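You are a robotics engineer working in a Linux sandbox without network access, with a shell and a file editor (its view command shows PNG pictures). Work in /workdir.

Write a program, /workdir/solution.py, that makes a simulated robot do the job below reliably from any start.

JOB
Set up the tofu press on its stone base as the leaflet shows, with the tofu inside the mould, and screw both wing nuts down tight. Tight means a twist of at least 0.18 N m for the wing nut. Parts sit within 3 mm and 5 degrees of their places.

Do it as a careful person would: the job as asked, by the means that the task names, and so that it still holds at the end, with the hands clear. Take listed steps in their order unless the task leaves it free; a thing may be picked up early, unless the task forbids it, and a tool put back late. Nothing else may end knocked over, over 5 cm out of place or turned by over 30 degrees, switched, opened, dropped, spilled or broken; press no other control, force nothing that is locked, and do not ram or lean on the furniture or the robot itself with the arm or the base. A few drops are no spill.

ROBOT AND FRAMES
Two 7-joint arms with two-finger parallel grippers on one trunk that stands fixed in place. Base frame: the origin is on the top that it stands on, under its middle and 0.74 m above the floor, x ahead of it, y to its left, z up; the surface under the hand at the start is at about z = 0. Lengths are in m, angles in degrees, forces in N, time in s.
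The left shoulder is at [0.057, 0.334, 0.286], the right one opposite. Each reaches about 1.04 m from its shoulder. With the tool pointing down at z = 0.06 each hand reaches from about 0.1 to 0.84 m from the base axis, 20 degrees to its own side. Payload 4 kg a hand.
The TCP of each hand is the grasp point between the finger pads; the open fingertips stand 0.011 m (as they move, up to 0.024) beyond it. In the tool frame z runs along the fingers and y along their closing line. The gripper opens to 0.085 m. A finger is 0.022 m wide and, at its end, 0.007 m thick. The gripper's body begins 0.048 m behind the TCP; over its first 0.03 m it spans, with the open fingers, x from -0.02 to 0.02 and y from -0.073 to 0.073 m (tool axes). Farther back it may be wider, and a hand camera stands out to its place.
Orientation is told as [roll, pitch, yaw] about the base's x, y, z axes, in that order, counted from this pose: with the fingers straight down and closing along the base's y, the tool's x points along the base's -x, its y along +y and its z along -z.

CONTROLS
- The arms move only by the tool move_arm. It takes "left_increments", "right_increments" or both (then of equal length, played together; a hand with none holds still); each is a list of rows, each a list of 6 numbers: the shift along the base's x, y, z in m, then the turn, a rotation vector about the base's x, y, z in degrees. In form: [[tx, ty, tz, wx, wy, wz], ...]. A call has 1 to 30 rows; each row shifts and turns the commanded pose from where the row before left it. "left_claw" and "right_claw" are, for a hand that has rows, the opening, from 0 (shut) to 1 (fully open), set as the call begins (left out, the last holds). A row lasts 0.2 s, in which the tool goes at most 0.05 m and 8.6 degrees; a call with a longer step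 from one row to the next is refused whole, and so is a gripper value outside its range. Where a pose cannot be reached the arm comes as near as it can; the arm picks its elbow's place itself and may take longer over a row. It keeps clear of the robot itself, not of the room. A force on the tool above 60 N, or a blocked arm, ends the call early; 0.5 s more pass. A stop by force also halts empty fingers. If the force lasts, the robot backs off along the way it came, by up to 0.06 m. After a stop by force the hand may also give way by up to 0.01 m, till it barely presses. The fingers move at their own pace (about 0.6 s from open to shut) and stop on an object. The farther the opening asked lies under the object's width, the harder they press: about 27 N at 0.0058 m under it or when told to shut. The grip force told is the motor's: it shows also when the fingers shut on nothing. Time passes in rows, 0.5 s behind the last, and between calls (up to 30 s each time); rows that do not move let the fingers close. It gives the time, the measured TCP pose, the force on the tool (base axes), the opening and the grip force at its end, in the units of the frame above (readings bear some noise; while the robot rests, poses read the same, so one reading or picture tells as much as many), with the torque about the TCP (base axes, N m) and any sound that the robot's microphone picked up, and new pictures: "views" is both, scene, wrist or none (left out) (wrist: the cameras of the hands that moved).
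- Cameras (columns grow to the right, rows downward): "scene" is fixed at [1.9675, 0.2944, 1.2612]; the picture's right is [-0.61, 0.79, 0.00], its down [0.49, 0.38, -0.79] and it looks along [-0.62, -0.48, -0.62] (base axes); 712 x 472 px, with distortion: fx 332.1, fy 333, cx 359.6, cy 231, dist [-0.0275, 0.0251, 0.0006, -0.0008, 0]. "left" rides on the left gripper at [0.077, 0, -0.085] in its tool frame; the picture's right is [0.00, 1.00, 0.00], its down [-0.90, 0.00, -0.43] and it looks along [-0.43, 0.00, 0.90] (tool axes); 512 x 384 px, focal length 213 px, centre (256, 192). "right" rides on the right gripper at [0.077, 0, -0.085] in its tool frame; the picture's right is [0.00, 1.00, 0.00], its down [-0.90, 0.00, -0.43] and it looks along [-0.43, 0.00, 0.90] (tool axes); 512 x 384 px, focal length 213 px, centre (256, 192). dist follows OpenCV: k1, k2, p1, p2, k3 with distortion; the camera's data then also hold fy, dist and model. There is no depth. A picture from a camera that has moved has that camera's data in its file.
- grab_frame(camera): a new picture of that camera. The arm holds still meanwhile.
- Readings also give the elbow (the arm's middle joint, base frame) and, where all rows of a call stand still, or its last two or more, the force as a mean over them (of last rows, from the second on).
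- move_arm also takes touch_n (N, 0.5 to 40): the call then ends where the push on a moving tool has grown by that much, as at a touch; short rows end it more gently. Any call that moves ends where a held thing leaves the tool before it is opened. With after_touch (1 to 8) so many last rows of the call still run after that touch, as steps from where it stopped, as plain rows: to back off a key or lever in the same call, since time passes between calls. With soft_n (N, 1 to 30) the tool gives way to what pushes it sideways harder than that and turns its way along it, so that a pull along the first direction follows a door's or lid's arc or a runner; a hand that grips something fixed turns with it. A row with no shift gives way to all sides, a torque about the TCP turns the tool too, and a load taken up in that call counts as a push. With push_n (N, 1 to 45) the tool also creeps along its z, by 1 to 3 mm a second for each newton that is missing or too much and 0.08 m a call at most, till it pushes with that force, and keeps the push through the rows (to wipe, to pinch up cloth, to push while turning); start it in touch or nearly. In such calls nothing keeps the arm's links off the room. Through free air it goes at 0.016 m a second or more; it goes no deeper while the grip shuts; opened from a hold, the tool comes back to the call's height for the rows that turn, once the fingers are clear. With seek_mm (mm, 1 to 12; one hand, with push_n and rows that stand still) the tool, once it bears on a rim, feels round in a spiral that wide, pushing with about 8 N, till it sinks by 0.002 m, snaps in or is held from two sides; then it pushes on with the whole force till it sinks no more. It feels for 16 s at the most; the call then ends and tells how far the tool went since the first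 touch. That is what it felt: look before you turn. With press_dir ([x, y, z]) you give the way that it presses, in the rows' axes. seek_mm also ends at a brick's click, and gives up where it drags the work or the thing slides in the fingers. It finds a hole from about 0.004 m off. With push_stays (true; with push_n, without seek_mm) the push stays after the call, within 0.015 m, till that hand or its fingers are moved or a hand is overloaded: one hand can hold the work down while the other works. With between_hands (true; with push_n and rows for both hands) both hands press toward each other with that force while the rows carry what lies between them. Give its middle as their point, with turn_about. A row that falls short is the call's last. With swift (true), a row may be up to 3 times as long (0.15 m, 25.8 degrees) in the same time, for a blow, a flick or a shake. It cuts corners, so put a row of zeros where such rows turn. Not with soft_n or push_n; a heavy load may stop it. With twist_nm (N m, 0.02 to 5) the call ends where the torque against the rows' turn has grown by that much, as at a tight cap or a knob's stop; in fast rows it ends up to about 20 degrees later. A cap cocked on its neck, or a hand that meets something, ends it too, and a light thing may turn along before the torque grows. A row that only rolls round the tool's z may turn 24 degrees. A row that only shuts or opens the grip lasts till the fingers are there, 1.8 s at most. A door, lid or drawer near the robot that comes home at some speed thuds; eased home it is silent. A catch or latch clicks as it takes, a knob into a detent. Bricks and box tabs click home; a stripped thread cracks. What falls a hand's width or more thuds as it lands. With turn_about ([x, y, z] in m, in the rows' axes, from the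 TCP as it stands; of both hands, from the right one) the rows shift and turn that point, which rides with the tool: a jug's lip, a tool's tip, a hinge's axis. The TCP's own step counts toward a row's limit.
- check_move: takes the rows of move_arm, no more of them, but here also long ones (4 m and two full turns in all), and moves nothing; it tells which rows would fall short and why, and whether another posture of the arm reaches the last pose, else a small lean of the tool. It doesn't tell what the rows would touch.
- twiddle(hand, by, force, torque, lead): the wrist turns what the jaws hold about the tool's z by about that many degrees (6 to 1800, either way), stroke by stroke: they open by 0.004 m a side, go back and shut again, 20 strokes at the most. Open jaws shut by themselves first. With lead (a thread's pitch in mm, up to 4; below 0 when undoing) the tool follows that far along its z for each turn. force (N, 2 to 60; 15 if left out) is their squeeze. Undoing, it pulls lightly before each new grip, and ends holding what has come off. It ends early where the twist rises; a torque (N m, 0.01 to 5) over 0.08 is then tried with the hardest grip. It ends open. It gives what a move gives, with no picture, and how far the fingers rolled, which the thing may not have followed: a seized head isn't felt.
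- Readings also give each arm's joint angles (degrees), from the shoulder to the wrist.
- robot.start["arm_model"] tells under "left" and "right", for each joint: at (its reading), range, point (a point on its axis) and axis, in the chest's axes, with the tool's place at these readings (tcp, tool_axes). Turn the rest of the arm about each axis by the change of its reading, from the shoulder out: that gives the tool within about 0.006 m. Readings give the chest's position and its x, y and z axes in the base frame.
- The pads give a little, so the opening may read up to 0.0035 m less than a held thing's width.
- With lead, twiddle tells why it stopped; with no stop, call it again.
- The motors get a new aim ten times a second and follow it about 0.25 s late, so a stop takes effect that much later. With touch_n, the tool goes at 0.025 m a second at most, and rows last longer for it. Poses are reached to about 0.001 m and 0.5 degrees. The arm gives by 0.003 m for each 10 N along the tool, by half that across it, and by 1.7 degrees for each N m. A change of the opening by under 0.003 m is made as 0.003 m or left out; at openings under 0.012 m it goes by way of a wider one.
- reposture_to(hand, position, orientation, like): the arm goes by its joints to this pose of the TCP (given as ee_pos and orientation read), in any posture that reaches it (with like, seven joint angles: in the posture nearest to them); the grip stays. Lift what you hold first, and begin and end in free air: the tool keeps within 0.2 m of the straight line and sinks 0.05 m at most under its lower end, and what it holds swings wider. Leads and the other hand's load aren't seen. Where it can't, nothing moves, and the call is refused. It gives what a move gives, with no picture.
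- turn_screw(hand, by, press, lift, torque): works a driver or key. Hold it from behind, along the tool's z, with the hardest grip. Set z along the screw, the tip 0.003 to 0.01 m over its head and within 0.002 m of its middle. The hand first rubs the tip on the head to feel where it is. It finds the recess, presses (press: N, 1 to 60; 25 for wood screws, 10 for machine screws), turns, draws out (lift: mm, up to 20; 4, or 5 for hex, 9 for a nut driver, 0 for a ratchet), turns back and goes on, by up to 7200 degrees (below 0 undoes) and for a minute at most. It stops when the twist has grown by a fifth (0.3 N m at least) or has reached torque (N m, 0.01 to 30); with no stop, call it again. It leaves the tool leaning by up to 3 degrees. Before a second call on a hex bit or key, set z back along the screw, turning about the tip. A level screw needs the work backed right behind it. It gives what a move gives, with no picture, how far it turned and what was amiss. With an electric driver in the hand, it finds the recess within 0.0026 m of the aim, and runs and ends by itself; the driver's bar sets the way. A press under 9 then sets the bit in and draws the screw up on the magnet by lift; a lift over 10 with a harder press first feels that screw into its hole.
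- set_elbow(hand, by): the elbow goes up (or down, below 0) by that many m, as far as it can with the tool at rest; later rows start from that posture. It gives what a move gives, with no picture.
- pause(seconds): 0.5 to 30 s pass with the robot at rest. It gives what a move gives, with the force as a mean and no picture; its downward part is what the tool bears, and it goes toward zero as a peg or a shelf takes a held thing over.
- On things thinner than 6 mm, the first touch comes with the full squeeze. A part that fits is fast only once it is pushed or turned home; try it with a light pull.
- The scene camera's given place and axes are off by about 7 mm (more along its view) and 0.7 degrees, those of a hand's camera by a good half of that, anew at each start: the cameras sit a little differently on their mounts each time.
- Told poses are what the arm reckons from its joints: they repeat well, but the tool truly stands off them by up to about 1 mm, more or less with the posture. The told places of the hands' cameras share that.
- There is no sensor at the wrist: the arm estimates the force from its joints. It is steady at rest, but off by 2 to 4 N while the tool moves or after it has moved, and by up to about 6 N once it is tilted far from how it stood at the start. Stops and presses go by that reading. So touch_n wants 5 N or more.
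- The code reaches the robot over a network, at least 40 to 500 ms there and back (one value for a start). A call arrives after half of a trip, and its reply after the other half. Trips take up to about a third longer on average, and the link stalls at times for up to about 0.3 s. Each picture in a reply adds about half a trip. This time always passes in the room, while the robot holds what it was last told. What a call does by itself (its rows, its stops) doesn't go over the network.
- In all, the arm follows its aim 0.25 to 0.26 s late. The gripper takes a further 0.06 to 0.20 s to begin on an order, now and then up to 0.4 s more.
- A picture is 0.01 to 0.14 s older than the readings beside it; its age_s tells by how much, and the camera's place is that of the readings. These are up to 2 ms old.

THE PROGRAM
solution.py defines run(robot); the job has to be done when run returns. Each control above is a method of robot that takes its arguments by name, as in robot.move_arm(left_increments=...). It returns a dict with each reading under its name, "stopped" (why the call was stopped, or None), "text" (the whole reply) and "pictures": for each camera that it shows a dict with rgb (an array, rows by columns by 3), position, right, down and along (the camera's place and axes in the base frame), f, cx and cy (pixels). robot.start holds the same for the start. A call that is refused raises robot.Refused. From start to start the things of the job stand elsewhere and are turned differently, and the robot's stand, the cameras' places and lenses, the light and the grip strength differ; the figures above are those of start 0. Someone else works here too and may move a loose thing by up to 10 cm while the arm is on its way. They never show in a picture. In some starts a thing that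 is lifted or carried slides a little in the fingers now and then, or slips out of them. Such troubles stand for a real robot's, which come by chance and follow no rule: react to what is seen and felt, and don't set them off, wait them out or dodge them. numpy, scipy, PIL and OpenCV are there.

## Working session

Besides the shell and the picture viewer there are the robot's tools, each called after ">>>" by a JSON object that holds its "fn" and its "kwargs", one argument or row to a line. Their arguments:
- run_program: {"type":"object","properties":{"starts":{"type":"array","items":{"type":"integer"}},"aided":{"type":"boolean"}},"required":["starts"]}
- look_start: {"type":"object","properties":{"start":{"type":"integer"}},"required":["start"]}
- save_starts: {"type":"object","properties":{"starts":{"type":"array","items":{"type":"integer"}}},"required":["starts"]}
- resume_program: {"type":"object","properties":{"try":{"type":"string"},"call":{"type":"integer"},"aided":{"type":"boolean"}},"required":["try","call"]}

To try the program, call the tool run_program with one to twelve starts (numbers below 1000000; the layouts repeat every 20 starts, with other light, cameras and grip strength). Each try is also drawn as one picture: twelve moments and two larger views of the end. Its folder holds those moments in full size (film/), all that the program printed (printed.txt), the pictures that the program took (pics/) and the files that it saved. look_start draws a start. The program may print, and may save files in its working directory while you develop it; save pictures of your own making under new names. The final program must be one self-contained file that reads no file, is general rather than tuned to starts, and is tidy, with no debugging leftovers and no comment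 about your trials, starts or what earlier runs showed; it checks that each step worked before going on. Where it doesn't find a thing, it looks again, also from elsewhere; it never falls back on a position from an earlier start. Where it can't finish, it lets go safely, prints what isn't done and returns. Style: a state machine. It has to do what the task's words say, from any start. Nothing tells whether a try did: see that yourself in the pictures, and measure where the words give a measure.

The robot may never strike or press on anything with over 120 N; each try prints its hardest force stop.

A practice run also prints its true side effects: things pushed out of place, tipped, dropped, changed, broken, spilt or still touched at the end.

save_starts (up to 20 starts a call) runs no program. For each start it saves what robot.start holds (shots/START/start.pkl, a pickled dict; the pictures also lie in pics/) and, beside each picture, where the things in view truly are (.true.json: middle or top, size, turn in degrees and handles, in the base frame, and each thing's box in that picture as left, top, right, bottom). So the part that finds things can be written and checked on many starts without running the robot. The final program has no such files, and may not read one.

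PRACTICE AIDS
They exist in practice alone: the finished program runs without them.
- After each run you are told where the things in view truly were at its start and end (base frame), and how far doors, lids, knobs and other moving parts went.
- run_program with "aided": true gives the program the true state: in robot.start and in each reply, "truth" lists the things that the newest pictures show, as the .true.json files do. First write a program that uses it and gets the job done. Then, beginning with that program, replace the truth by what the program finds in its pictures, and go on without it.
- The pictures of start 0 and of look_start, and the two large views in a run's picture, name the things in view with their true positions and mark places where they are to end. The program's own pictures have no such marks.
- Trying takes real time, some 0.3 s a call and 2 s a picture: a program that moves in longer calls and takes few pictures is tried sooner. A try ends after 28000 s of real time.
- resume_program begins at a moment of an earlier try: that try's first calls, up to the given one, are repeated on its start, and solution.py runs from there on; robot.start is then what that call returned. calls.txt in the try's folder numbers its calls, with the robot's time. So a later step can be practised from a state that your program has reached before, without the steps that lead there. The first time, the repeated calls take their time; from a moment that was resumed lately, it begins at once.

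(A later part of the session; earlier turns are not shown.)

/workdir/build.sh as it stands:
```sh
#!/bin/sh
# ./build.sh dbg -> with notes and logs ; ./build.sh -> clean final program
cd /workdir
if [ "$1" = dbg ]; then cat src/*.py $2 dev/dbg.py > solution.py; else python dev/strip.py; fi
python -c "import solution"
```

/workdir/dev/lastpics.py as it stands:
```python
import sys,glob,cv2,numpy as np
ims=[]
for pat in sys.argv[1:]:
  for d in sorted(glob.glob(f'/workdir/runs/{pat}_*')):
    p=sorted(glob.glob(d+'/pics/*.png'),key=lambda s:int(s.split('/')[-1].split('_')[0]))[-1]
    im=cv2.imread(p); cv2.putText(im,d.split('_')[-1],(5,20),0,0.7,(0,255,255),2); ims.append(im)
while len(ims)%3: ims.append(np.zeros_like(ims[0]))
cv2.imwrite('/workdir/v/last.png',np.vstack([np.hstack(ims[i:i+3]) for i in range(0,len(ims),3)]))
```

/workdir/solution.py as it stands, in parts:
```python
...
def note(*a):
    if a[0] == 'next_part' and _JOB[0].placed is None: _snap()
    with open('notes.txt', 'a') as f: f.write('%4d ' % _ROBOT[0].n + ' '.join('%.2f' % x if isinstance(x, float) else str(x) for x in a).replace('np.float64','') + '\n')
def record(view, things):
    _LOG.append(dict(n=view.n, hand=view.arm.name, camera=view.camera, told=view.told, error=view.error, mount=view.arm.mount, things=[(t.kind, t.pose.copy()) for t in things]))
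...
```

>>> {"fn": "run_program", "kwargs": {
  "starts": [207,210,212,214,218,223],
  "aided": true
}}

```text
start 207: the program ran to its end; ended at 2420 s after 1206 calls; force stops 0; side effects: none; picture: runs/068_start207/film.png
truly, at the start (base frame, m): stone press base middle [0.515, 0.017, 0.076], turned -36.0 degrees; drain board middle [0.618, -0.279, 0.019], turned 94.0 degrees; block of tofu middle [0.509, -0.336, 0.023], turned 94.0 degrees; pressing board middle [0.429, -0.341, 0.024], turned 94.0 degrees; round pressure block middle [0.515, -0.206, 0.023], turned 121.0 degrees; press crossbar middle [0.525, 0.4, 0.02], turned -180.0 degrees; long mould board middle [0.54, 0.28, 0.035], turned 90.0 degrees; short mould board middle [0.64, 0.28, 0.035], turned 90.0 degrees; long mould board middle [0.49, 0.28, 0.035], turned 90.0 degrees; short mould board middle [0.59, 0.28, 0.035], turned 90.0 degrees; wing nut middle [0.39, -0.188, 0.014], turned 100.0 degrees; wing nut middle [0.436, 0.211, 0.014], turned -141.0 degrees; tofu press leaflet middle [0.248, -0.018, 0.133], turned 91.0 degrees; tofu tray middle [0.538, -0.284, 0.007], turned 94.0 degrees; mould board tray middle [0.525, 0.315, 0.009], turned 90.0 degrees
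truly, at the end (base frame, m): stone press base middle [0.515, 0.017, 0.076], turned -36.0 degrees; drain board middle [0.516, 0.017, 0.036], turned 144.0 degrees; pressing board middle [0.515, 0.017, 0.093], turned 145.0 degrees; round pressure block middle [0.515, 0.016, 0.102], turned 93.0 degrees; press crossbar middle [0.516, 0.017, 0.127], turned 144.0 degrees; long mould board middle [0.496, -0.011, 0.06], turned 144.0 degrees; short mould board middle [0.472, 0.049, 0.06], turned 54.0 degrees; long mould board middle [0.537, 0.044, 0.06], turned 144.0 degrees; short mould board middle [0.561, -0.015, 0.06], turned 54.0 degrees; wing nut middle [0.6, -0.044, 0.146], turned 58.0 degrees; wing nut middle [0.431, 0.078, 0.146], turned 165.0 degrees; patchwork cloth middle [0.32, 0.583, 0.024], its own corners [[0.317, 0.595, 0.006], [0.35, 0.699, 0.006], [0.291, 0.547, 0.031], [0.352, 0.53, 0.014]], 15% lying open; flat bamboo basket middle [0.345, 0.595, 0.018], turned 90.0 degrees; mould board tray middle [0.525, 0.315, 0.009], turned 90.0 degrees; tofu tray middle [0.538, -0.284, 0.007], turned 94.0 degrees
296 short board: dropped on purpose
414 short board: it slipped out of the fingers
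514 pressing board: dropped on purpose
729 wing nut: dropped on purpose
779 wing nut: the right hand did not reach its goal (stopped in row 30 (right hand): the held thing left the tool; the commanded pose is now the measured one)
832 wing nut: the right hand did not reach its goal (stopped in row 8 (right hand): the held thing left the tool; the commanded pose is now the measured one)
1206 The press is set up and both nuts are tight.

start 210: the program ran to its end; ended at 2342 s after 1104 calls; force stops 0; side effects: none; picture: runs/068_start210/film.png
truly, at the start (base frame, m): stone press base middle [0.536, 0.008, 0.076], turned 2.0 degrees; drain board middle [0.609, -0.268, 0.019], turned 89.0 degrees; block of tofu middle [0.496, -0.317, 0.023], turned 89.0 degrees; pressing board middle [0.415, -0.316, 0.024], turned 89.0 degrees; round pressure block middle [0.511, -0.168, 0.023], turned -144.0 degrees; press crossbar middle [0.603, 0.413, 0.02], turned -11.0 degrees; long mould board middle [0.54, 0.28, 0.035], turned 90.0 degrees; short mould board middle [0.64, 0.28, 0.035], turned 90.0 degrees; long mould board middle [0.49, 0.28, 0.035], turned 90.0 degrees; short mould board middle [0.59, 0.28, 0.035], turned 90.0 degrees; wing nut middle [0.301, -0.316, 0.009], turned 174.0 degrees; wing nut middle [0.438, 0.355, 0.014], turned 26.0 degrees; tofu tray middle [0.529, -0.267, 0.007], turned 89.0 degrees; mould board tray middle [0.525, 0.315, 0.009], turned 90.0 degrees; tofu press leaflet middle [0.242, 0.043, 0.133], turned 89.0 degrees
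truly, at the end (base frame, m): stone press base middle [0.536, 0.009, 0.076], turned 2.0 degrees; drain board middle [0.537, 0.009, 0.036], turned 2.0 degrees; block of tofu middle [0.537, 0.009, 0.056], turned 2.0 degrees; pressing board middle [0.537, 0.01, 0.093], turned 2.0 degrees; round pressure block middle [0.537, 0.01, 0.102], turned -143.0 degrees; press crossbar middle [0.537, 0.008, 0.127], turned 2.0 degrees; long mould board middle [0.537, 0.042, 0.06], turned -178.0 degrees; short mould board middle [0.593, 0.01, 0.06], turned 92.0 degrees; long mould board middle [0.539, -0.026, 0.06], turned -178.0 degrees; short mould board middle [0.483, 0.006, 0.06], turned 92.0 degrees; wing nut middle [0.64, 0.013, 0.146], turned 134.0 degrees; wing nut middle [0.432, 0.005, 0.146], turned 45.0 degrees; patchwork cloth middle [0.32, 0.583, 0.024], its own corners [[0.317, 0.595, 0.006], [0.35, 0.699, 0.006], [0.291, 0.547, 0.031], [0.352, 0.53, 0.014]], 15% lying open; flat bamboo basket middle [0.345, 0.595, 0.018], turned 90.0 degrees; mould board tray middle [0.525, 0.315, 0.009], turned 90.0 degrees; tofu tray middle [0.529, -0.267, 0.007], turned 89.0 degrees
323 short board: dropped on purpose
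488 pressing board: dropped on purpose
568 block: the right hand did not reach its goal (stopped in row 4 (right hand): the held thing left the tool; the commanded pose is now the measured one)
759 wing nut: dropped on purpose
1104 The press is set up and both nuts are tight.

start 212: the program ran to its end; ended at 1881 s after 1068 calls; force stops 0; side effects: none; picture: runs/068_start212/film.png
truly, at the start (base frame, m): stone press base middle [0.58, -0.03, 0.076], turned 38.0 degrees; drain board middle [0.61, -0.321, 0.019], turned 92.0 degrees; block of tofu middle [0.499, -0.374, 0.023], turned 92.0 degrees; pressing board middle [0.408, -0.346, 0.024], turned -94.0 degrees; round pressure block middle [0.493, -0.254, 0.023], turned 92.0 degrees; press crossbar middle [0.525, 0.35, 0.02], turned -180.0 degrees; long mould board middle [0.54, 0.23, 0.035], turned 90.0 degrees; short mould board middle [0.64, 0.23, 0.035], turned 90.0 degrees; long mould board middle [0.49, 0.23, 0.035], turned 90.0 degrees; short mould board middle [0.59, 0.23, 0.035], turned 90.0 degrees; wing nut middle [0.325, -0.33, 0.009], turned 67.0 degrees; wing nut middle [0.32, 0.262, 0.009], turned 139.0 degrees; tofu press leaflet middle [0.24, -0.03, 0.133], turned 90.0 degrees; mould board tray middle [0.525, 0.265, 0.009], turned 90.0 degrees; tofu tray middle [0.53, -0.323, 0.007], turned 92.0 degrees
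truly, at the end (base frame, m): stone press base middle [0.58, -0.03, 0.076], turned 37.0 degrees; drain board middle [0.58, -0.03, 0.036], turned 37.0 degrees; pressing board middle [0.581, -0.03, 0.093], turned -143.0 degrees; round pressure block middle [0.581, -0.03, 0.102], turned 70.0 degrees; press crossbar middle [0.581, -0.031, 0.127], turned -142.0 degrees; long mould board middle [0.56, -0.004, 0.06], turned 37.0 degrees; short mould board middle [0.536, -0.065, 0.06], turned 127.0 degrees; long mould board middle [0.601, -0.058, 0.06], turned 37.0 degrees; short mould board middle [0.624, 0.002, 0.06], turned 128.0 degrees; wing nut middle [0.498, -0.093, 0.146], turned 36.0 degrees; wing nut middle [0.663, 0.033, 0.146], turned 97.0 degrees; patchwork cloth middle [0.321, 0.533, 0.024], its own corners [[0.318, 0.545, 0.006], [0.35, 0.649, 0.006], [0.291, 0.496, 0.031], [0.352, 0.48, 0.014]], 15% lying open; flat bamboo basket middle [0.345, 0.545, 0.018], turned 90.0 degrees; tofu tray middle [0.53, -0.323, 0.007], turned 92.0 degrees; mould board tray middle [0.525, 0.265, 0.009], turned 90.0 degrees
312 short board: dropped on purpose
509 pressing board: dropped on purpose
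731 wing nut: dropped on purpose
1068 The press is set up and both nuts are tight.

start 214: the program ran to its end; ended at 1893 s after 1157 calls; force stops 0; side effects: none; picture: runs/068_start214/film.png
truly, at the start (base frame, m): stone press base middle [0.56, -0.064, 0.076], turned -25.0 degrees; drain board middle [0.624, -0.367, 0.019], turned 89.0 degrees; block of tofu middle [0.511, -0.415, 0.023], turned 89.0 degrees; pressing board middle [0.335, -0.372, 0.019], turned -119.0 degrees; round pressure block middle [0.516, -0.262, 0.023], turned -99.0 degrees; press crossbar middle [0.525, 0.3, 0.02], turned -180.0 degrees; long mould board middle [0.54, 0.18, 0.035], turned 90.0 degrees; short mould board middle [0.64, 0.18, 0.035], turned 90.0 degrees; long mould board middle [0.49, 0.18, 0.035], turned 90.0 degrees; short mould board middle [0.59, 0.18, 0.035], turned 90.0 degrees; wing nut middle [0.451, -0.328, 0.014], turned 103.0 degrees; wing nut middle [0.441, 0.238, 0.014], turned 6.0 degrees; mould board tray middle [0.525, 0.215, 0.009], turned 90.0 degrees; tofu press leaflet middle [0.234, -0.07, 0.133], turned 94.0 degrees; tofu tray middle [0.544, -0.365, 0.007], turned 89.0 degrees; patchwork cloth middle [0.32, 0.483, 0.024], its own corners [[0.317, 0.495, 0.006], [0.35, 0.599, 0.006], [0.291, 0.447, 0.031], [0.352, 0.43, 0.014]], 15% lying open
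truly, at the end (base frame, m): stone press base middle [0.561, -0.065, 0.076], turned -25.0 degrees; drain board middle [0.561, -0.065, 0.036], turned 155.0 degrees; block of tofu middle [0.561, -0.065, 0.056], turned 155.0 degrees; pressing board middle [0.562, -0.065, 0.093], turned 155.0 degrees; round pressure block middle [0.562, -0.065, 0.102], turned -77.0 degrees; press crossbar middle [0.561, -0.065, 0.127], turned 155.0 degrees; long mould board middle [0.576, -0.035, 0.06], turned 155.0 degrees; short mould board middle [0.512, -0.043, 0.06], turned 65.0 degrees; long mould board middle [0.547, -0.096, 0.06], turned 155.0 degrees; short mould board middle [0.611, -0.088, 0.06], turned 66.0 degrees; wing nut middle [0.466, -0.02, 0.146], turned 57.0 degrees; wing nut middle [0.655, -0.109, 0.146], turned -41.0 degrees; patchwork cloth middle [0.32, 0.483, 0.024], its own corners [[0.317, 0.495, 0.006], [0.35, 0.599, 0.006], [0.291, 0.447, 0.031], [0.352, 0.43, 0.014]], 15% lying open; flat bamboo basket middle [0.345, 0.495, 0.018], turned 90.0 degrees; tofu tray middle [0.544, -0.365, 0.007], turned 89.0 degrees; mould board tray middle [0.527, 0.215, 0.009], turned 90.0 degrees
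323 short board: dropped on purpose
362 short board: it slipped out of the fingers
567 pressing board: dropped on purpose
814 wing nut: dropped on purpose
1157 The press is set up and both nuts are tight.

start 218: the program ran to its end; ended at 1723 s after 1031 calls; force stops 0; side effects: none; picture: runs/068_start218/film.png
truly, at the start (base frame, m): stone press base middle [0.527, 0.053, 0.076], turned -8.0 degrees; drain board middle [0.628, -0.284, 0.019], turned 91.0 degrees; block of tofu middle [0.517, -0.336, 0.023], turned 91.0 degrees; pressing board middle [0.436, -0.337, 0.024], turned 91.0 degrees; round pressure block middle [0.3, -0.37, 0.018], turned -34.0 degrees; press crossbar middle [0.525, 0.4, 0.02], turned -180.0 degrees; long mould board middle [0.54, 0.28, 0.035], turned 90.0 degrees; short mould board middle [0.64, 0.28, 0.035], turned 90.0 degrees; long mould board middle [0.49, 0.28, 0.035], turned 90.0 degrees; short mould board middle [0.59, 0.28, 0.035], turned 90.0 degrees; wing nut middle [0.449, -0.194, 0.014], turned -87.0 degrees; wing nut middle [0.391, 0.25, 0.014], turned -123.0 degrees; tofu press leaflet middle [0.244, 0.039, 0.133], turned 91.0 degrees; mould board tray middle [0.525, 0.315, 0.009], turned 90.0 degrees; tofu tray middle [0.548, -0.285, 0.007], turned 91.0 degrees
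truly, at the end (base frame, m): stone press base middle [0.527, 0.053, 0.076], turned -8.0 degrees; drain board middle [0.527, 0.053, 0.036], turned -7.0 degrees; pressing board middle [0.528, 0.053, 0.093], turned 172.0 degrees; round pressure block middle [0.528, 0.053, 0.102], turned -45.0 degrees; press crossbar middle [0.528, 0.053, 0.127], turned 172.0 degrees; long mould board middle [0.532, 0.086, 0.06], turned 173.0 degrees; short mould board middle [0.473, 0.059, 0.06], turned 83.0 degrees; long mould board middle [0.523, 0.018, 0.06], turned 173.0 degrees; short mould board middle [0.583, 0.045, 0.06], turned 83.0 degrees; wing nut middle [0.63, 0.039, 0.146], turned -146.0 degrees; wing nut middle [0.424, 0.067, 0.146], turned -150.0 degrees; patchwork cloth middle [0.321, 0.583, 0.024], its own corners [[0.318, 0.595, 0.006], [0.35, 0.699, 0.006], [0.291, 0.546, 0.031], [0.352, 0.53, 0.014]], 15% lying open; flat bamboo basket middle [0.345, 0.595, 0.018], turned 90.0 degrees; mould board tray middle [0.525, 0.315, 0.009], turned 90.0 degrees; tofu tray middle [0.548, -0.285, 0.007], turned 91.0 degrees
308 short board: dropped on purpose
483 pressing board: dropped on purpose
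700 wing nut: dropped on purpose
1031 The press is set up and both nuts are tight.

start 223: the program ran to its end; ended at 2009 s after 1141 calls; force stops 0; side effects: none; picture: runs/068_start223/film.png
truly, at the start (base frame, m): stone press base middle [0.524, 0.03, 0.076], turned 96.0 degrees; drain board middle [0.606, -0.285, 0.019], turned 87.0 degrees; block of tofu middle [0.491, -0.329, 0.023], turned 87.0 degrees; pressing board middle [0.411, -0.325, 0.024], turned 87.0 degrees; round pressure block middle [0.502, -0.188, 0.023], turned -48.0 degrees; press crossbar middle [0.525, 0.4, 0.02], turned -180.0 degrees; long mould board middle [0.54, 0.28, 0.035], turned 90.0 degrees; short mould board middle [0.64, 0.28, 0.035], turned 90.0 degrees; long mould board middle [0.49, 0.28, 0.035], turned 90.0 degrees; short mould board middle [0.59, 0.28, 0.035], turned 90.0 degrees; wing nut middle [0.427, -0.223, 0.014], turned -101.0 degrees; wing nut middle [0.416, 0.238, 0.014], turned 10.0 degrees; tofu press leaflet middle [0.24, 0.02, 0.133], turned 90.0 degrees; tofu tray middle [0.526, -0.281, 0.007], turned 87.0 degrees; mould board tray middle [0.525, 0.315, 0.009], turned 90.0 degrees
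truly, at the end (base frame, m): stone press base middle [0.524, 0.03, 0.076], turned 96.0 degrees; drain board middle [0.524, 0.03, 0.036], turned 96.0 degrees; pressing board middle [0.524, 0.03, 0.093], turned 96.0 degrees; round pressure block middle [0.524, 0.03, 0.102], turned -75.0 degrees; press crossbar middle [0.523, 0.03, 0.127], turned 96.0 degrees; long mould board middle [0.49, 0.026, 0.06], turned 96.0 degrees; short mould board middle [0.518, 0.084, 0.06], turned -173.0 degrees; long mould board middle [0.558, 0.034, 0.06], turned 96.0 degrees; short mould board middle [0.53, -0.025, 0.06], turned -173.0 degrees; wing nut middle [0.535, -0.073, 0.146], turned -171.0 degrees; wing nut middle [0.512, 0.134, 0.146], turned -85.0 degrees; patchwork cloth middle [0.321, 0.583, 0.024], its own corners [[0.318, 0.595, 0.006], [0.35, 0.699, 0.006], [0.291, 0.546, 0.031], [0.352, 0.53, 0.014]], 15% lying open; flat bamboo basket middle [0.345, 0.595, 0.018], turned 90.0 degrees; mould board tray middle [0.525, 0.315, 0.009], turned 90.0 degrees; tofu tray middle [0.526, -0.281, 0.007], turned 87.0 degrees
310 short board: dropped on purpose
495 pressing board: it is not where it was seen
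526 pressing board: dropped on purpose
566 pressing board: it is not where it was seen
795 wing nut: dropped on purpose
1141 The press is set up and both nuts are tight.
```

```bash
cd /workdir && ./build.sh && grep -c "DBG\|note(\|record(\|pickle" solution.py; awk 'length>120' solution.py | wc -l; wc -l solution.py; diff -r src dev/src_v12 && echo same; python -m pyflakes solution.py 2>&1 | head
```

```text
unused local likely_slides score
unused local likely_slides score
0
0
2094 solution.py
same
python3.13: No module named pyflakes
```

>>> {"fn": "run_program", "kwargs": {
  "starts": [320,321,322,323,324,325,326]
}}

```text
start 320: the program ran to its end; ended at 1852 s after 1021 calls; force stops 0; side effects: none; picture: runs/069_start320/film.png
truly, at the start (base frame, m): stone press base middle [0.471, 0.059, 0.076], turned -20.0 degrees; drain board middle [0.558, -0.219, 0.019], turned 88.0 degrees; block of tofu middle [0.444, -0.264, 0.023], turned 88.0 degrees; pressing board middle [0.363, -0.261, 0.024], turned 88.0 degrees; round pressure block middle [0.446, -0.144, 0.023], turned 88.0 degrees; press crossbar middle [0.474, 0.45, 0.02], turned -180.0 degrees; long mould board middle [0.489, 0.33, 0.035], turned 90.0 degrees; short mould board middle [0.589, 0.33, 0.035], turned 90.0 degrees; long mould board middle [0.439, 0.33, 0.035], turned 90.0 degrees; short mould board middle [0.539, 0.33, 0.035], turned 90.0 degrees; wing nut middle [0.378, -0.115, 0.014], turned 25.0 degrees; wing nut middle [0.342, 0.364, 0.014], turned -170.0 degrees; tofu press leaflet middle [0.184, -0.015, 0.133], turned 93.0 degrees; mould board tray middle [0.474, 0.365, 0.009], turned 90.0 degrees; tofu tray middle [0.478, -0.216, 0.007], turned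 88.0 degrees
truly, at the end (base frame, m): stone press base middle [0.471, 0.059, 0.076], turned -20.0 degrees; drain board middle [0.471, 0.059, 0.036], turned -21.0 degrees; pressing board middle [0.472, 0.059, 0.093], turned 159.0 degrees; round pressure block middle [0.471, 0.059, 0.102], turned 60.0 degrees; press crossbar middle [0.472, 0.059, 0.127], turned 160.0 degrees; long mould board middle [0.483, 0.091, 0.06], turned 159.0 degrees; short mould board middle [0.523, 0.039, 0.06], turned 69.0 degrees; long mould board middle [0.459, 0.028, 0.06], turned 159.0 degrees; short mould board middle [0.42, 0.079, 0.06], turned 69.0 degrees; wing nut middle [0.569, 0.023, 0.146], turned -6.0 degrees; wing nut middle [0.374, 0.095, 0.146], turned 167.0 degrees; mould board tray middle [0.474, 0.365, 0.009], turned 90.0 degrees; patchwork cloth middle [0.27, 0.633, 0.024], its own corners [[0.267, 0.645, 0.006], [0.3, 0.749, 0.006], [0.241, 0.596, 0.031], [0.301, 0.58, 0.014]], 15% lying open; flat bamboo basket middle [0.295, 0.645, 0.018], turned 90.0 degrees; tofu tray middle [0.478, -0.216, 0.007], turned 88.0 degrees
long board: the left hand did not reach its goal (stopped in row 5 (left hand): the held thing left the tool; the commanded pose is now the measured one)
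The press is set up and both nuts are tight.

start 321: the program ran to its end; ended at 1535 s after 953 calls; force stops 0; side effects: none; picture: runs/069_start321/film.png
truly, at the start (base frame, m): stone press base middle [0.501, 0.011, 0.076], turned 166.0 degrees; drain board middle [0.622, -0.267, 0.019], turned 93.0 degrees; block of tofu middle [0.513, -0.323, 0.023], turned 93.0 degrees; pressing board middle [0.432, -0.327, 0.024], turned 93.0 degrees; round pressure block middle [0.317, -0.356, 0.018], turned 30.0 degrees; press crossbar middle [0.525, 0.4, 0.02], turned -180.0 degrees; long mould board middle [0.54, 0.28, 0.035], turned 90.0 degrees; short mould board middle [0.64, 0.28, 0.035], turned 90.0 degrees; long mould board middle [0.49, 0.28, 0.035], turned 90.0 degrees; short mould board middle [0.59, 0.28, 0.035], turned 90.0 degrees; wing nut middle [0.413, -0.171, 0.014], turned 108.0 degrees; wing nut middle [0.442, 0.32, 0.014], turned 24.0 degrees; mould board tray middle [0.525, 0.315, 0.009], turned 90.0 degrees; tofu press leaflet middle [0.233, 0.017, 0.133], turned 91.0 degrees; tofu tray middle [0.542, -0.271, 0.007], turned 93.0 degrees
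truly, at the end (base frame, m): stone press base middle [0.502, 0.011, 0.076], turned 166.0 degrees; drain board middle [0.501, 0.011, 0.036], turned 166.0 degrees; pressing board middle [0.502, 0.01, 0.092], turned 167.0 degrees; round pressure block middle [0.502, 0.011, 0.102], turned 24.0 degrees; press crossbar middle [0.501, 0.011, 0.127], turned 166.0 degrees; long mould board middle [0.51, 0.043, 0.06], turned 166.0 degrees; short mould board middle [0.448, 0.023, 0.06], turned 77.0 degrees; long mould board middle [0.494, -0.023, 0.06], turned 166.0 degrees; short mould board middle [0.556, -0.003, 0.06], turned 76.0 degrees; wing nut middle [0.401, 0.036, 0.146], turned 47.0 degrees; wing nut middle [0.603, -0.014, 0.146], turned -37.0 degrees; patchwork cloth middle [0.32, 0.583, 0.024], its own corners [[0.317, 0.595, 0.006], [0.35, 0.699, 0.006], [0.291, 0.547, 0.031], [0.352, 0.53, 0.014]], 15% lying open; flat bamboo basket middle [0.345, 0.595, 0.018], turned 90.0 degrees; mould board tray middle [0.525, 0.315, 0.009], turned 90.0 degrees; tofu tray middle [0.542, -0.271, 0.007], turned 93.0 degrees
The press is set up and both nuts are tight.

start 322: the program ran to its end; ended at 1609 s after 975 calls; force stops 0; side effects: none; picture: runs/069_start322/film.png
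truly, at the start (base frame, m): stone press base middle [0.501, 0.053, 0.076], turned 171.0 degrees; drain board middle [0.579, -0.257, 0.019], turned 91.0 degrees; block of tofu middle [0.468, -0.309, 0.023], turned 91.0 degrees; pressing board middle [0.287, -0.287, 0.019], turned 132.0 degrees; round pressure block middle [0.479, -0.182, 0.023], turned 123.0 degrees; press crossbar middle [0.475, 0.45, 0.02], turned -180.0 degrees; long mould board middle [0.49, 0.33, 0.035], turned 90.0 degrees; short mould board middle [0.59, 0.33, 0.035], turned 90.0 degrees; long mould board middle [0.44, 0.33, 0.035], turned 90.0 degrees; short mould board middle [0.54, 0.33, 0.035], turned 90.0 degrees; wing nut middle [0.354, -0.16, 0.014], turned 177.0 degrees; wing nut middle [0.403, 0.335, 0.014], turned 67.0 degrees; mould board tray middle [0.475, 0.365, 0.009], turned 90.0 degrees; tofu press leaflet middle [0.186, 0.041, 0.133], turned 91.0 degrees; tofu tray middle [0.499, -0.259, 0.007], turned 91.0 degrees
truly, at the end (base frame, m): stone press base middle [0.501, 0.053, 0.076], turned 171.0 degrees; drain board middle [0.501, 0.053, 0.036], turned -9.0 degrees; pressing board middle [0.501, 0.053, 0.093], turned -9.0 degrees; round pressure block middle [0.501, 0.053, 0.102], turned 113.0 degrees; press crossbar middle [0.501, 0.052, 0.127], turned 171.0 degrees; long mould board middle [0.495, 0.019, 0.06], turned 171.0 degrees; short mould board middle [0.555, 0.044, 0.06], turned 80.0 degrees; long mould board middle [0.507, 0.086, 0.06], turned 171.0 degrees; short mould board middle [0.447, 0.061, 0.06], turned 81.0 degrees; wing nut middle [0.603, 0.036, 0.146], turned 133.0 degrees; wing nut middle [0.398, 0.07, 0.146], turned 52.0 degrees; mould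 board tray middle [0.475, 0.365, 0.009], turned 90.0 degrees; patchwork cloth middle [0.27, 0.633, 0.024], its own corners [[0.267, 0.645, 0.006], [0.3, 0.749, 0.006], [0.241, 0.596, 0.031], [0.301, 0.58, 0.014]], 15% lying open; flat bamboo basket middle [0.295, 0.645, 0.018], turned 90.0 degrees; tofu tray middle [0.5, -0.259, 0.007], turned 91.0 degrees
The press is set up and both nuts are tight.

start 323: the program ran to its end; ended at 1752 s after 975 calls; force stops 0; side effects: none; picture: runs/069_start323/film.png
truly, at the start (base frame, m): stone press base middle [0.524, 0.03, 0.076], turned 96.0 degrees; drain board middle [0.606, -0.285, 0.019], turned 87.0 degrees; block of tofu middle [0.491, -0.329, 0.023], turned 87.0 degrees; pressing board middle [0.411, -0.325, 0.024], turned 87.0 degrees; round pressure block middle [0.502, -0.188, 0.023], turned -48.0 degrees; press crossbar middle [0.525, 0.4, 0.02], turned -180.0 degrees; long mould board middle [0.54, 0.28, 0.035], turned 90.0 degrees; short mould board middle [0.64, 0.28, 0.035], turned 90.0 degrees; long mould board middle [0.49, 0.28, 0.035], turned 90.0 degrees; short mould board middle [0.59, 0.28, 0.035], turned 90.0 degrees; wing nut middle [0.427, -0.223, 0.014], turned -101.0 degrees; wing nut middle [0.416, 0.238, 0.014], turned 10.0 degrees; tofu press leaflet middle [0.24, 0.02, 0.133], turned 90.0 degrees; tofu tray middle [0.526, -0.281, 0.007], turned 87.0 degrees; mould board tray middle [0.525, 0.315, 0.009], turned 90.0 degrees
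truly, at the end (base frame, m): stone press base middle [0.523, 0.03, 0.076], turned 96.0 degrees; drain board middle [0.523, 0.03, 0.036], turned 96.0 degrees; pressing board middle [0.523, 0.03, 0.093], turned 96.0 degrees; round pressure block middle [0.523, 0.03, 0.102], turned -60.0 degrees; press crossbar middle [0.524, 0.029, 0.127], turned 97.0 degrees; long mould board middle [0.489, 0.025, 0.06], turned 96.0 degrees; short mould board middle [0.518, 0.083, 0.06], turned -174.0 degrees; long mould board middle [0.557, 0.032, 0.06], turned 96.0 degrees; short mould board middle [0.529, -0.026, 0.06], turned -174.0 degrees; wing nut middle [0.512, 0.133, 0.146], turned -160.0 degrees; wing nut middle [0.535, -0.073, 0.146], turned -52.0 degrees; patchwork cloth middle [0.321, 0.583, 0.024], its own corners [[0.318, 0.595, 0.006], [0.35, 0.699, 0.006], [0.291, 0.546, 0.031], [0.352, 0.53, 0.014]], 15% lying open; flat bamboo basket middle [0.345, 0.595, 0.018], turned 90.0 degrees; mould board tray middle [0.525, 0.315, 0.009], turned 90.0 degrees; tofu tray middle [0.526, -0.281, 0.007], turned 87.0 degrees
The press is set up and both nuts are tight.

start 324: the program ran to its end; ended at 2273 s after 1182 calls; force stops 0; side effects: none; picture: runs/069_start324/film.png
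truly, at the start (base frame, m): stone press base middle [0.513, -0.023, 0.076], turned 168.0 degrees; drain board middle [0.57, -0.319, 0.019], turned 92.0 degrees; block of tofu middle [0.459, -0.372, 0.023], turned 92.0 degrees; pressing board middle [0.378, -0.374, 0.024], turned 92.0 degrees; round pressure block middle [0.453, -0.252, 0.023], turned 92.0 degrees; press crossbar middle [0.475, 0.35, 0.02], turned -180.0 degrees; long mould board middle [0.49, 0.23, 0.035], turned 90.0 degrees; short mould board middle [0.59, 0.23, 0.035], turned 90.0 degrees; long mould board middle [0.44, 0.23, 0.035], turned 90.0 degrees; short mould board middle [0.54, 0.23, 0.035], turned 90.0 degrees; wing nut middle [0.258, -0.3, 0.009], turned -87.0 degrees; wing nut middle [0.34, 0.16, 0.014], turned 29.0 degrees; mould board tray middle [0.475, 0.265, 0.009], turned 90.0 degrees; tofu tray middle [0.49, -0.321, 0.007], turned 92.0 degrees; tofu press leaflet middle [0.184, 0.001, 0.133], turned 93.0 degrees
truly, at the end (base frame, m): stone press base middle [0.513, -0.023, 0.076], turned 168.0 degrees; drain board middle [0.514, -0.024, 0.036], turned 168.0 degrees; pressing board middle [0.513, -0.023, 0.093], turned 167.0 degrees; round pressure block middle [0.513, -0.023, 0.102], turned 81.0 degrees; press crossbar middle [0.514, -0.024, 0.127], turned 168.0 degrees; long mould board middle [0.507, -0.058, 0.06], turned 168.0 degrees; short mould board middle [0.461, -0.013, 0.06], turned 78.0 degrees; long mould board middle [0.522, 0.009, 0.06], turned 168.0 degrees; short mould board middle [0.568, -0.037, 0.06], turned 78.0 degrees; wing nut middle [0.412, -0.001, 0.146], turned 153.0 degrees; wing nut middle [0.615, -0.045, 0.146], turned -10.0 degrees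; patchwork cloth middle [0.27, 0.533, 0.024], its own corners [[0.267, 0.545, 0.006], [0.3, 0.649, 0.006], [0.241, 0.496, 0.031], [0.302, 0.48, 0.014]], 15% lying open; flat bamboo basket middle [0.295, 0.545, 0.018], turned 90.0 degrees; tofu tray middle [0.49, -0.321, 0.007], turned 92.0 degrees; mould board tray middle [0.475, 0.265, 0.009], turned 90.0 degrees
wing nut: it is not where it was seen
wing nut: the left arm finds no way to its goal
wing nut: the right arm finds no way to its goal
wing nut: the left arm finds no way to its goal
wing nut: the left arm finds no way to its goal
wing nut: the left arm finds no way to its goal
The press is set up and both nuts are tight.

start 325: the program ran to its end; ended at 1654 s after 949 calls; force stops 0; side effects: none; picture: runs/069_start325/film.png
truly, at the start (base frame, m): stone press base middle [0.512, 0.013, 0.076], turned -166.0 degrees; drain board middle [0.603, -0.258, 0.019], turned 102.0 degrees; block of tofu middle [0.504, -0.33, 0.023], turned 102.0 degrees; pressing board middle [0.296, -0.265, 0.019], turned -168.0 degrees; round pressure block middle [0.476, -0.214, 0.023], turned 102.0 degrees; press crossbar middle [0.525, 0.4, 0.02], turned -180.0 degrees; long mould board middle [0.54, 0.28, 0.035], turned 90.0 degrees; short mould board middle [0.64, 0.28, 0.035], turned 90.0 degrees; long mould board middle [0.49, 0.28, 0.035], turned 90.0 degrees; short mould board middle [0.59, 0.28, 0.035], turned 90.0 degrees; wing nut middle [0.407, -0.197, 0.014], turned 117.0 degrees; wing nut middle [0.298, 0.286, 0.009], turned 40.0 degrees; mould board tray middle [0.525, 0.315, 0.009], turned 90.0 degrees; tofu tray middle [0.525, -0.275, 0.007], turned 102.0 degrees;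 tofu press leaflet middle [0.24, 0.02, 0.133], turned 90.0 degrees
truly, at the end (base frame, m): stone press base middle [0.512, 0.013, 0.076], turned -166.0 degrees; drain board middle [0.513, 0.013, 0.036], turned -166.0 degrees; pressing board middle [0.512, 0.014, 0.093], turned -167.0 degrees; round pressure block middle [0.513, 0.014, 0.102], turned 119.0 degrees; press crossbar middle [0.512, 0.013, 0.127], turned -166.0 degrees; long mould board middle [0.504, 0.046, 0.06], turned -166.0 degrees; short mould board middle [0.459, 0.0, 0.06], turned 104.0 degrees; long mould board middle [0.521, -0.02, 0.06], turned -166.0 degrees; short mould board middle [0.566, 0.025, 0.06], turned 104.0 degrees; wing nut middle [0.613, 0.038, 0.146], turned 101.0 degrees; wing nut middle [0.411, -0.012, 0.146], turned 39.0 degrees; patchwork cloth middle [0.32, 0.583, 0.024], its own corners [[0.317, 0.595, 0.006], [0.35, 0.699, 0.006], [0.291, 0.547, 0.031], [0.352, 0.53, 0.014]], 15% lying open; flat bamboo basket middle [0.345, 0.595, 0.018], turned 90.0 degrees; mould board tray middle [0.525, 0.315, 0.009], turned 90.0 degrees; tofu tray middle [0.525, -0.275, 0.007], turned 102.0 degrees
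The press is set up and both nuts are tight.

start 326: the program ran to its end; ended at 1913 s after 981 calls; force stops 0; side effects: none; picture: runs/069_start326/film.png
truly, at the start (base frame, m): stone press base middle [0.468, -0.024, 0.076], turned -92.0 degrees; drain board middle [0.57, -0.316, 0.019], turned 95.0 degrees; block of tofu middle [0.462, -0.375, 0.023], turned 95.0 degrees; pressing board middle [0.381, -0.381, 0.024], turned 95.0 degrees; round pressure block middle [0.467, -0.262, 0.023], turned 90.0 degrees; press crossbar middle [0.547, 0.369, 0.02], turned -175.0 degrees; long mould board middle [0.49, 0.23, 0.035], turned 90.0 degrees; short mould board middle [0.59, 0.23, 0.035], turned 90.0 degrees; long mould board middle [0.44, 0.23, 0.035], turned 90.0 degrees; short mould board middle [0.54, 0.23, 0.035], turned 90.0 degrees; wing nut middle [0.346, -0.295, 0.014], turned 165.0 degrees; wing nut middle [0.383, 0.167, 0.014], turned -29.0 degrees; mould board tray middle [0.475, 0.265, 0.009], turned 90.0 degrees; tofu press leaflet middle [0.199, -0.037, 0.133], turned 89.0 degrees; tofu tray middle [0.49, -0.323, 0.007], turned 95.0 degrees
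truly, at the end (base frame, m): stone press base middle [0.468, -0.024, 0.076], turned -92.0 degrees; drain board middle [0.468, -0.025, 0.036], turned 88.0 degrees; pressing board middle [0.468, -0.024, 0.093], turned 87.0 degrees; round pressure block middle [0.467, -0.023, 0.102], turned 114.0 degrees; press crossbar middle [0.468, -0.024, 0.127], turned 87.0 degrees; long mould board middle [0.503, -0.027, 0.06], turned 88.0 degrees; short mould board middle [0.467, -0.081, 0.06], turned 177.0 degrees; long mould board middle [0.435, -0.024, 0.06], turned 88.0 degrees; short mould board middle [0.471, 0.029, 0.06], turned 177.0 degrees; wing nut middle [0.472, 0.08, 0.146], turned 145.0 degrees; wing nut middle [0.464, -0.128, 0.146], turned -87.0 degrees; patchwork cloth middle [0.27, 0.533, 0.024], its own corners [[0.267, 0.545, 0.006], [0.3, 0.649, 0.006], [0.241, 0.496, 0.031], [0.302, 0.48, 0.014]], 15% lying open; flat bamboo basket middle [0.295, 0.545, 0.018], turned 90.0 degrees; tofu tray middle [0.49, -0.323, 0.007], turned 95.0 degrees; mould board tray middle [0.475, 0.265, 0.009], turned 90.0 degrees
The press is set up and both nuts are tight.
```

```bash
cd /workdir && python dev/lastpics.py 069 && ls runs/069_start320 && tail -5 runs/069_start320/printed.txt
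```

```text
calls.txt
film
film.png
pics
printed.txt
solution.py
long board: the left hand did not reach its goal (stopped in row 5 (left hand): the held thing left the tool; the commanded pose is now the measured one)
The press is set up and both nuts are tight.
```

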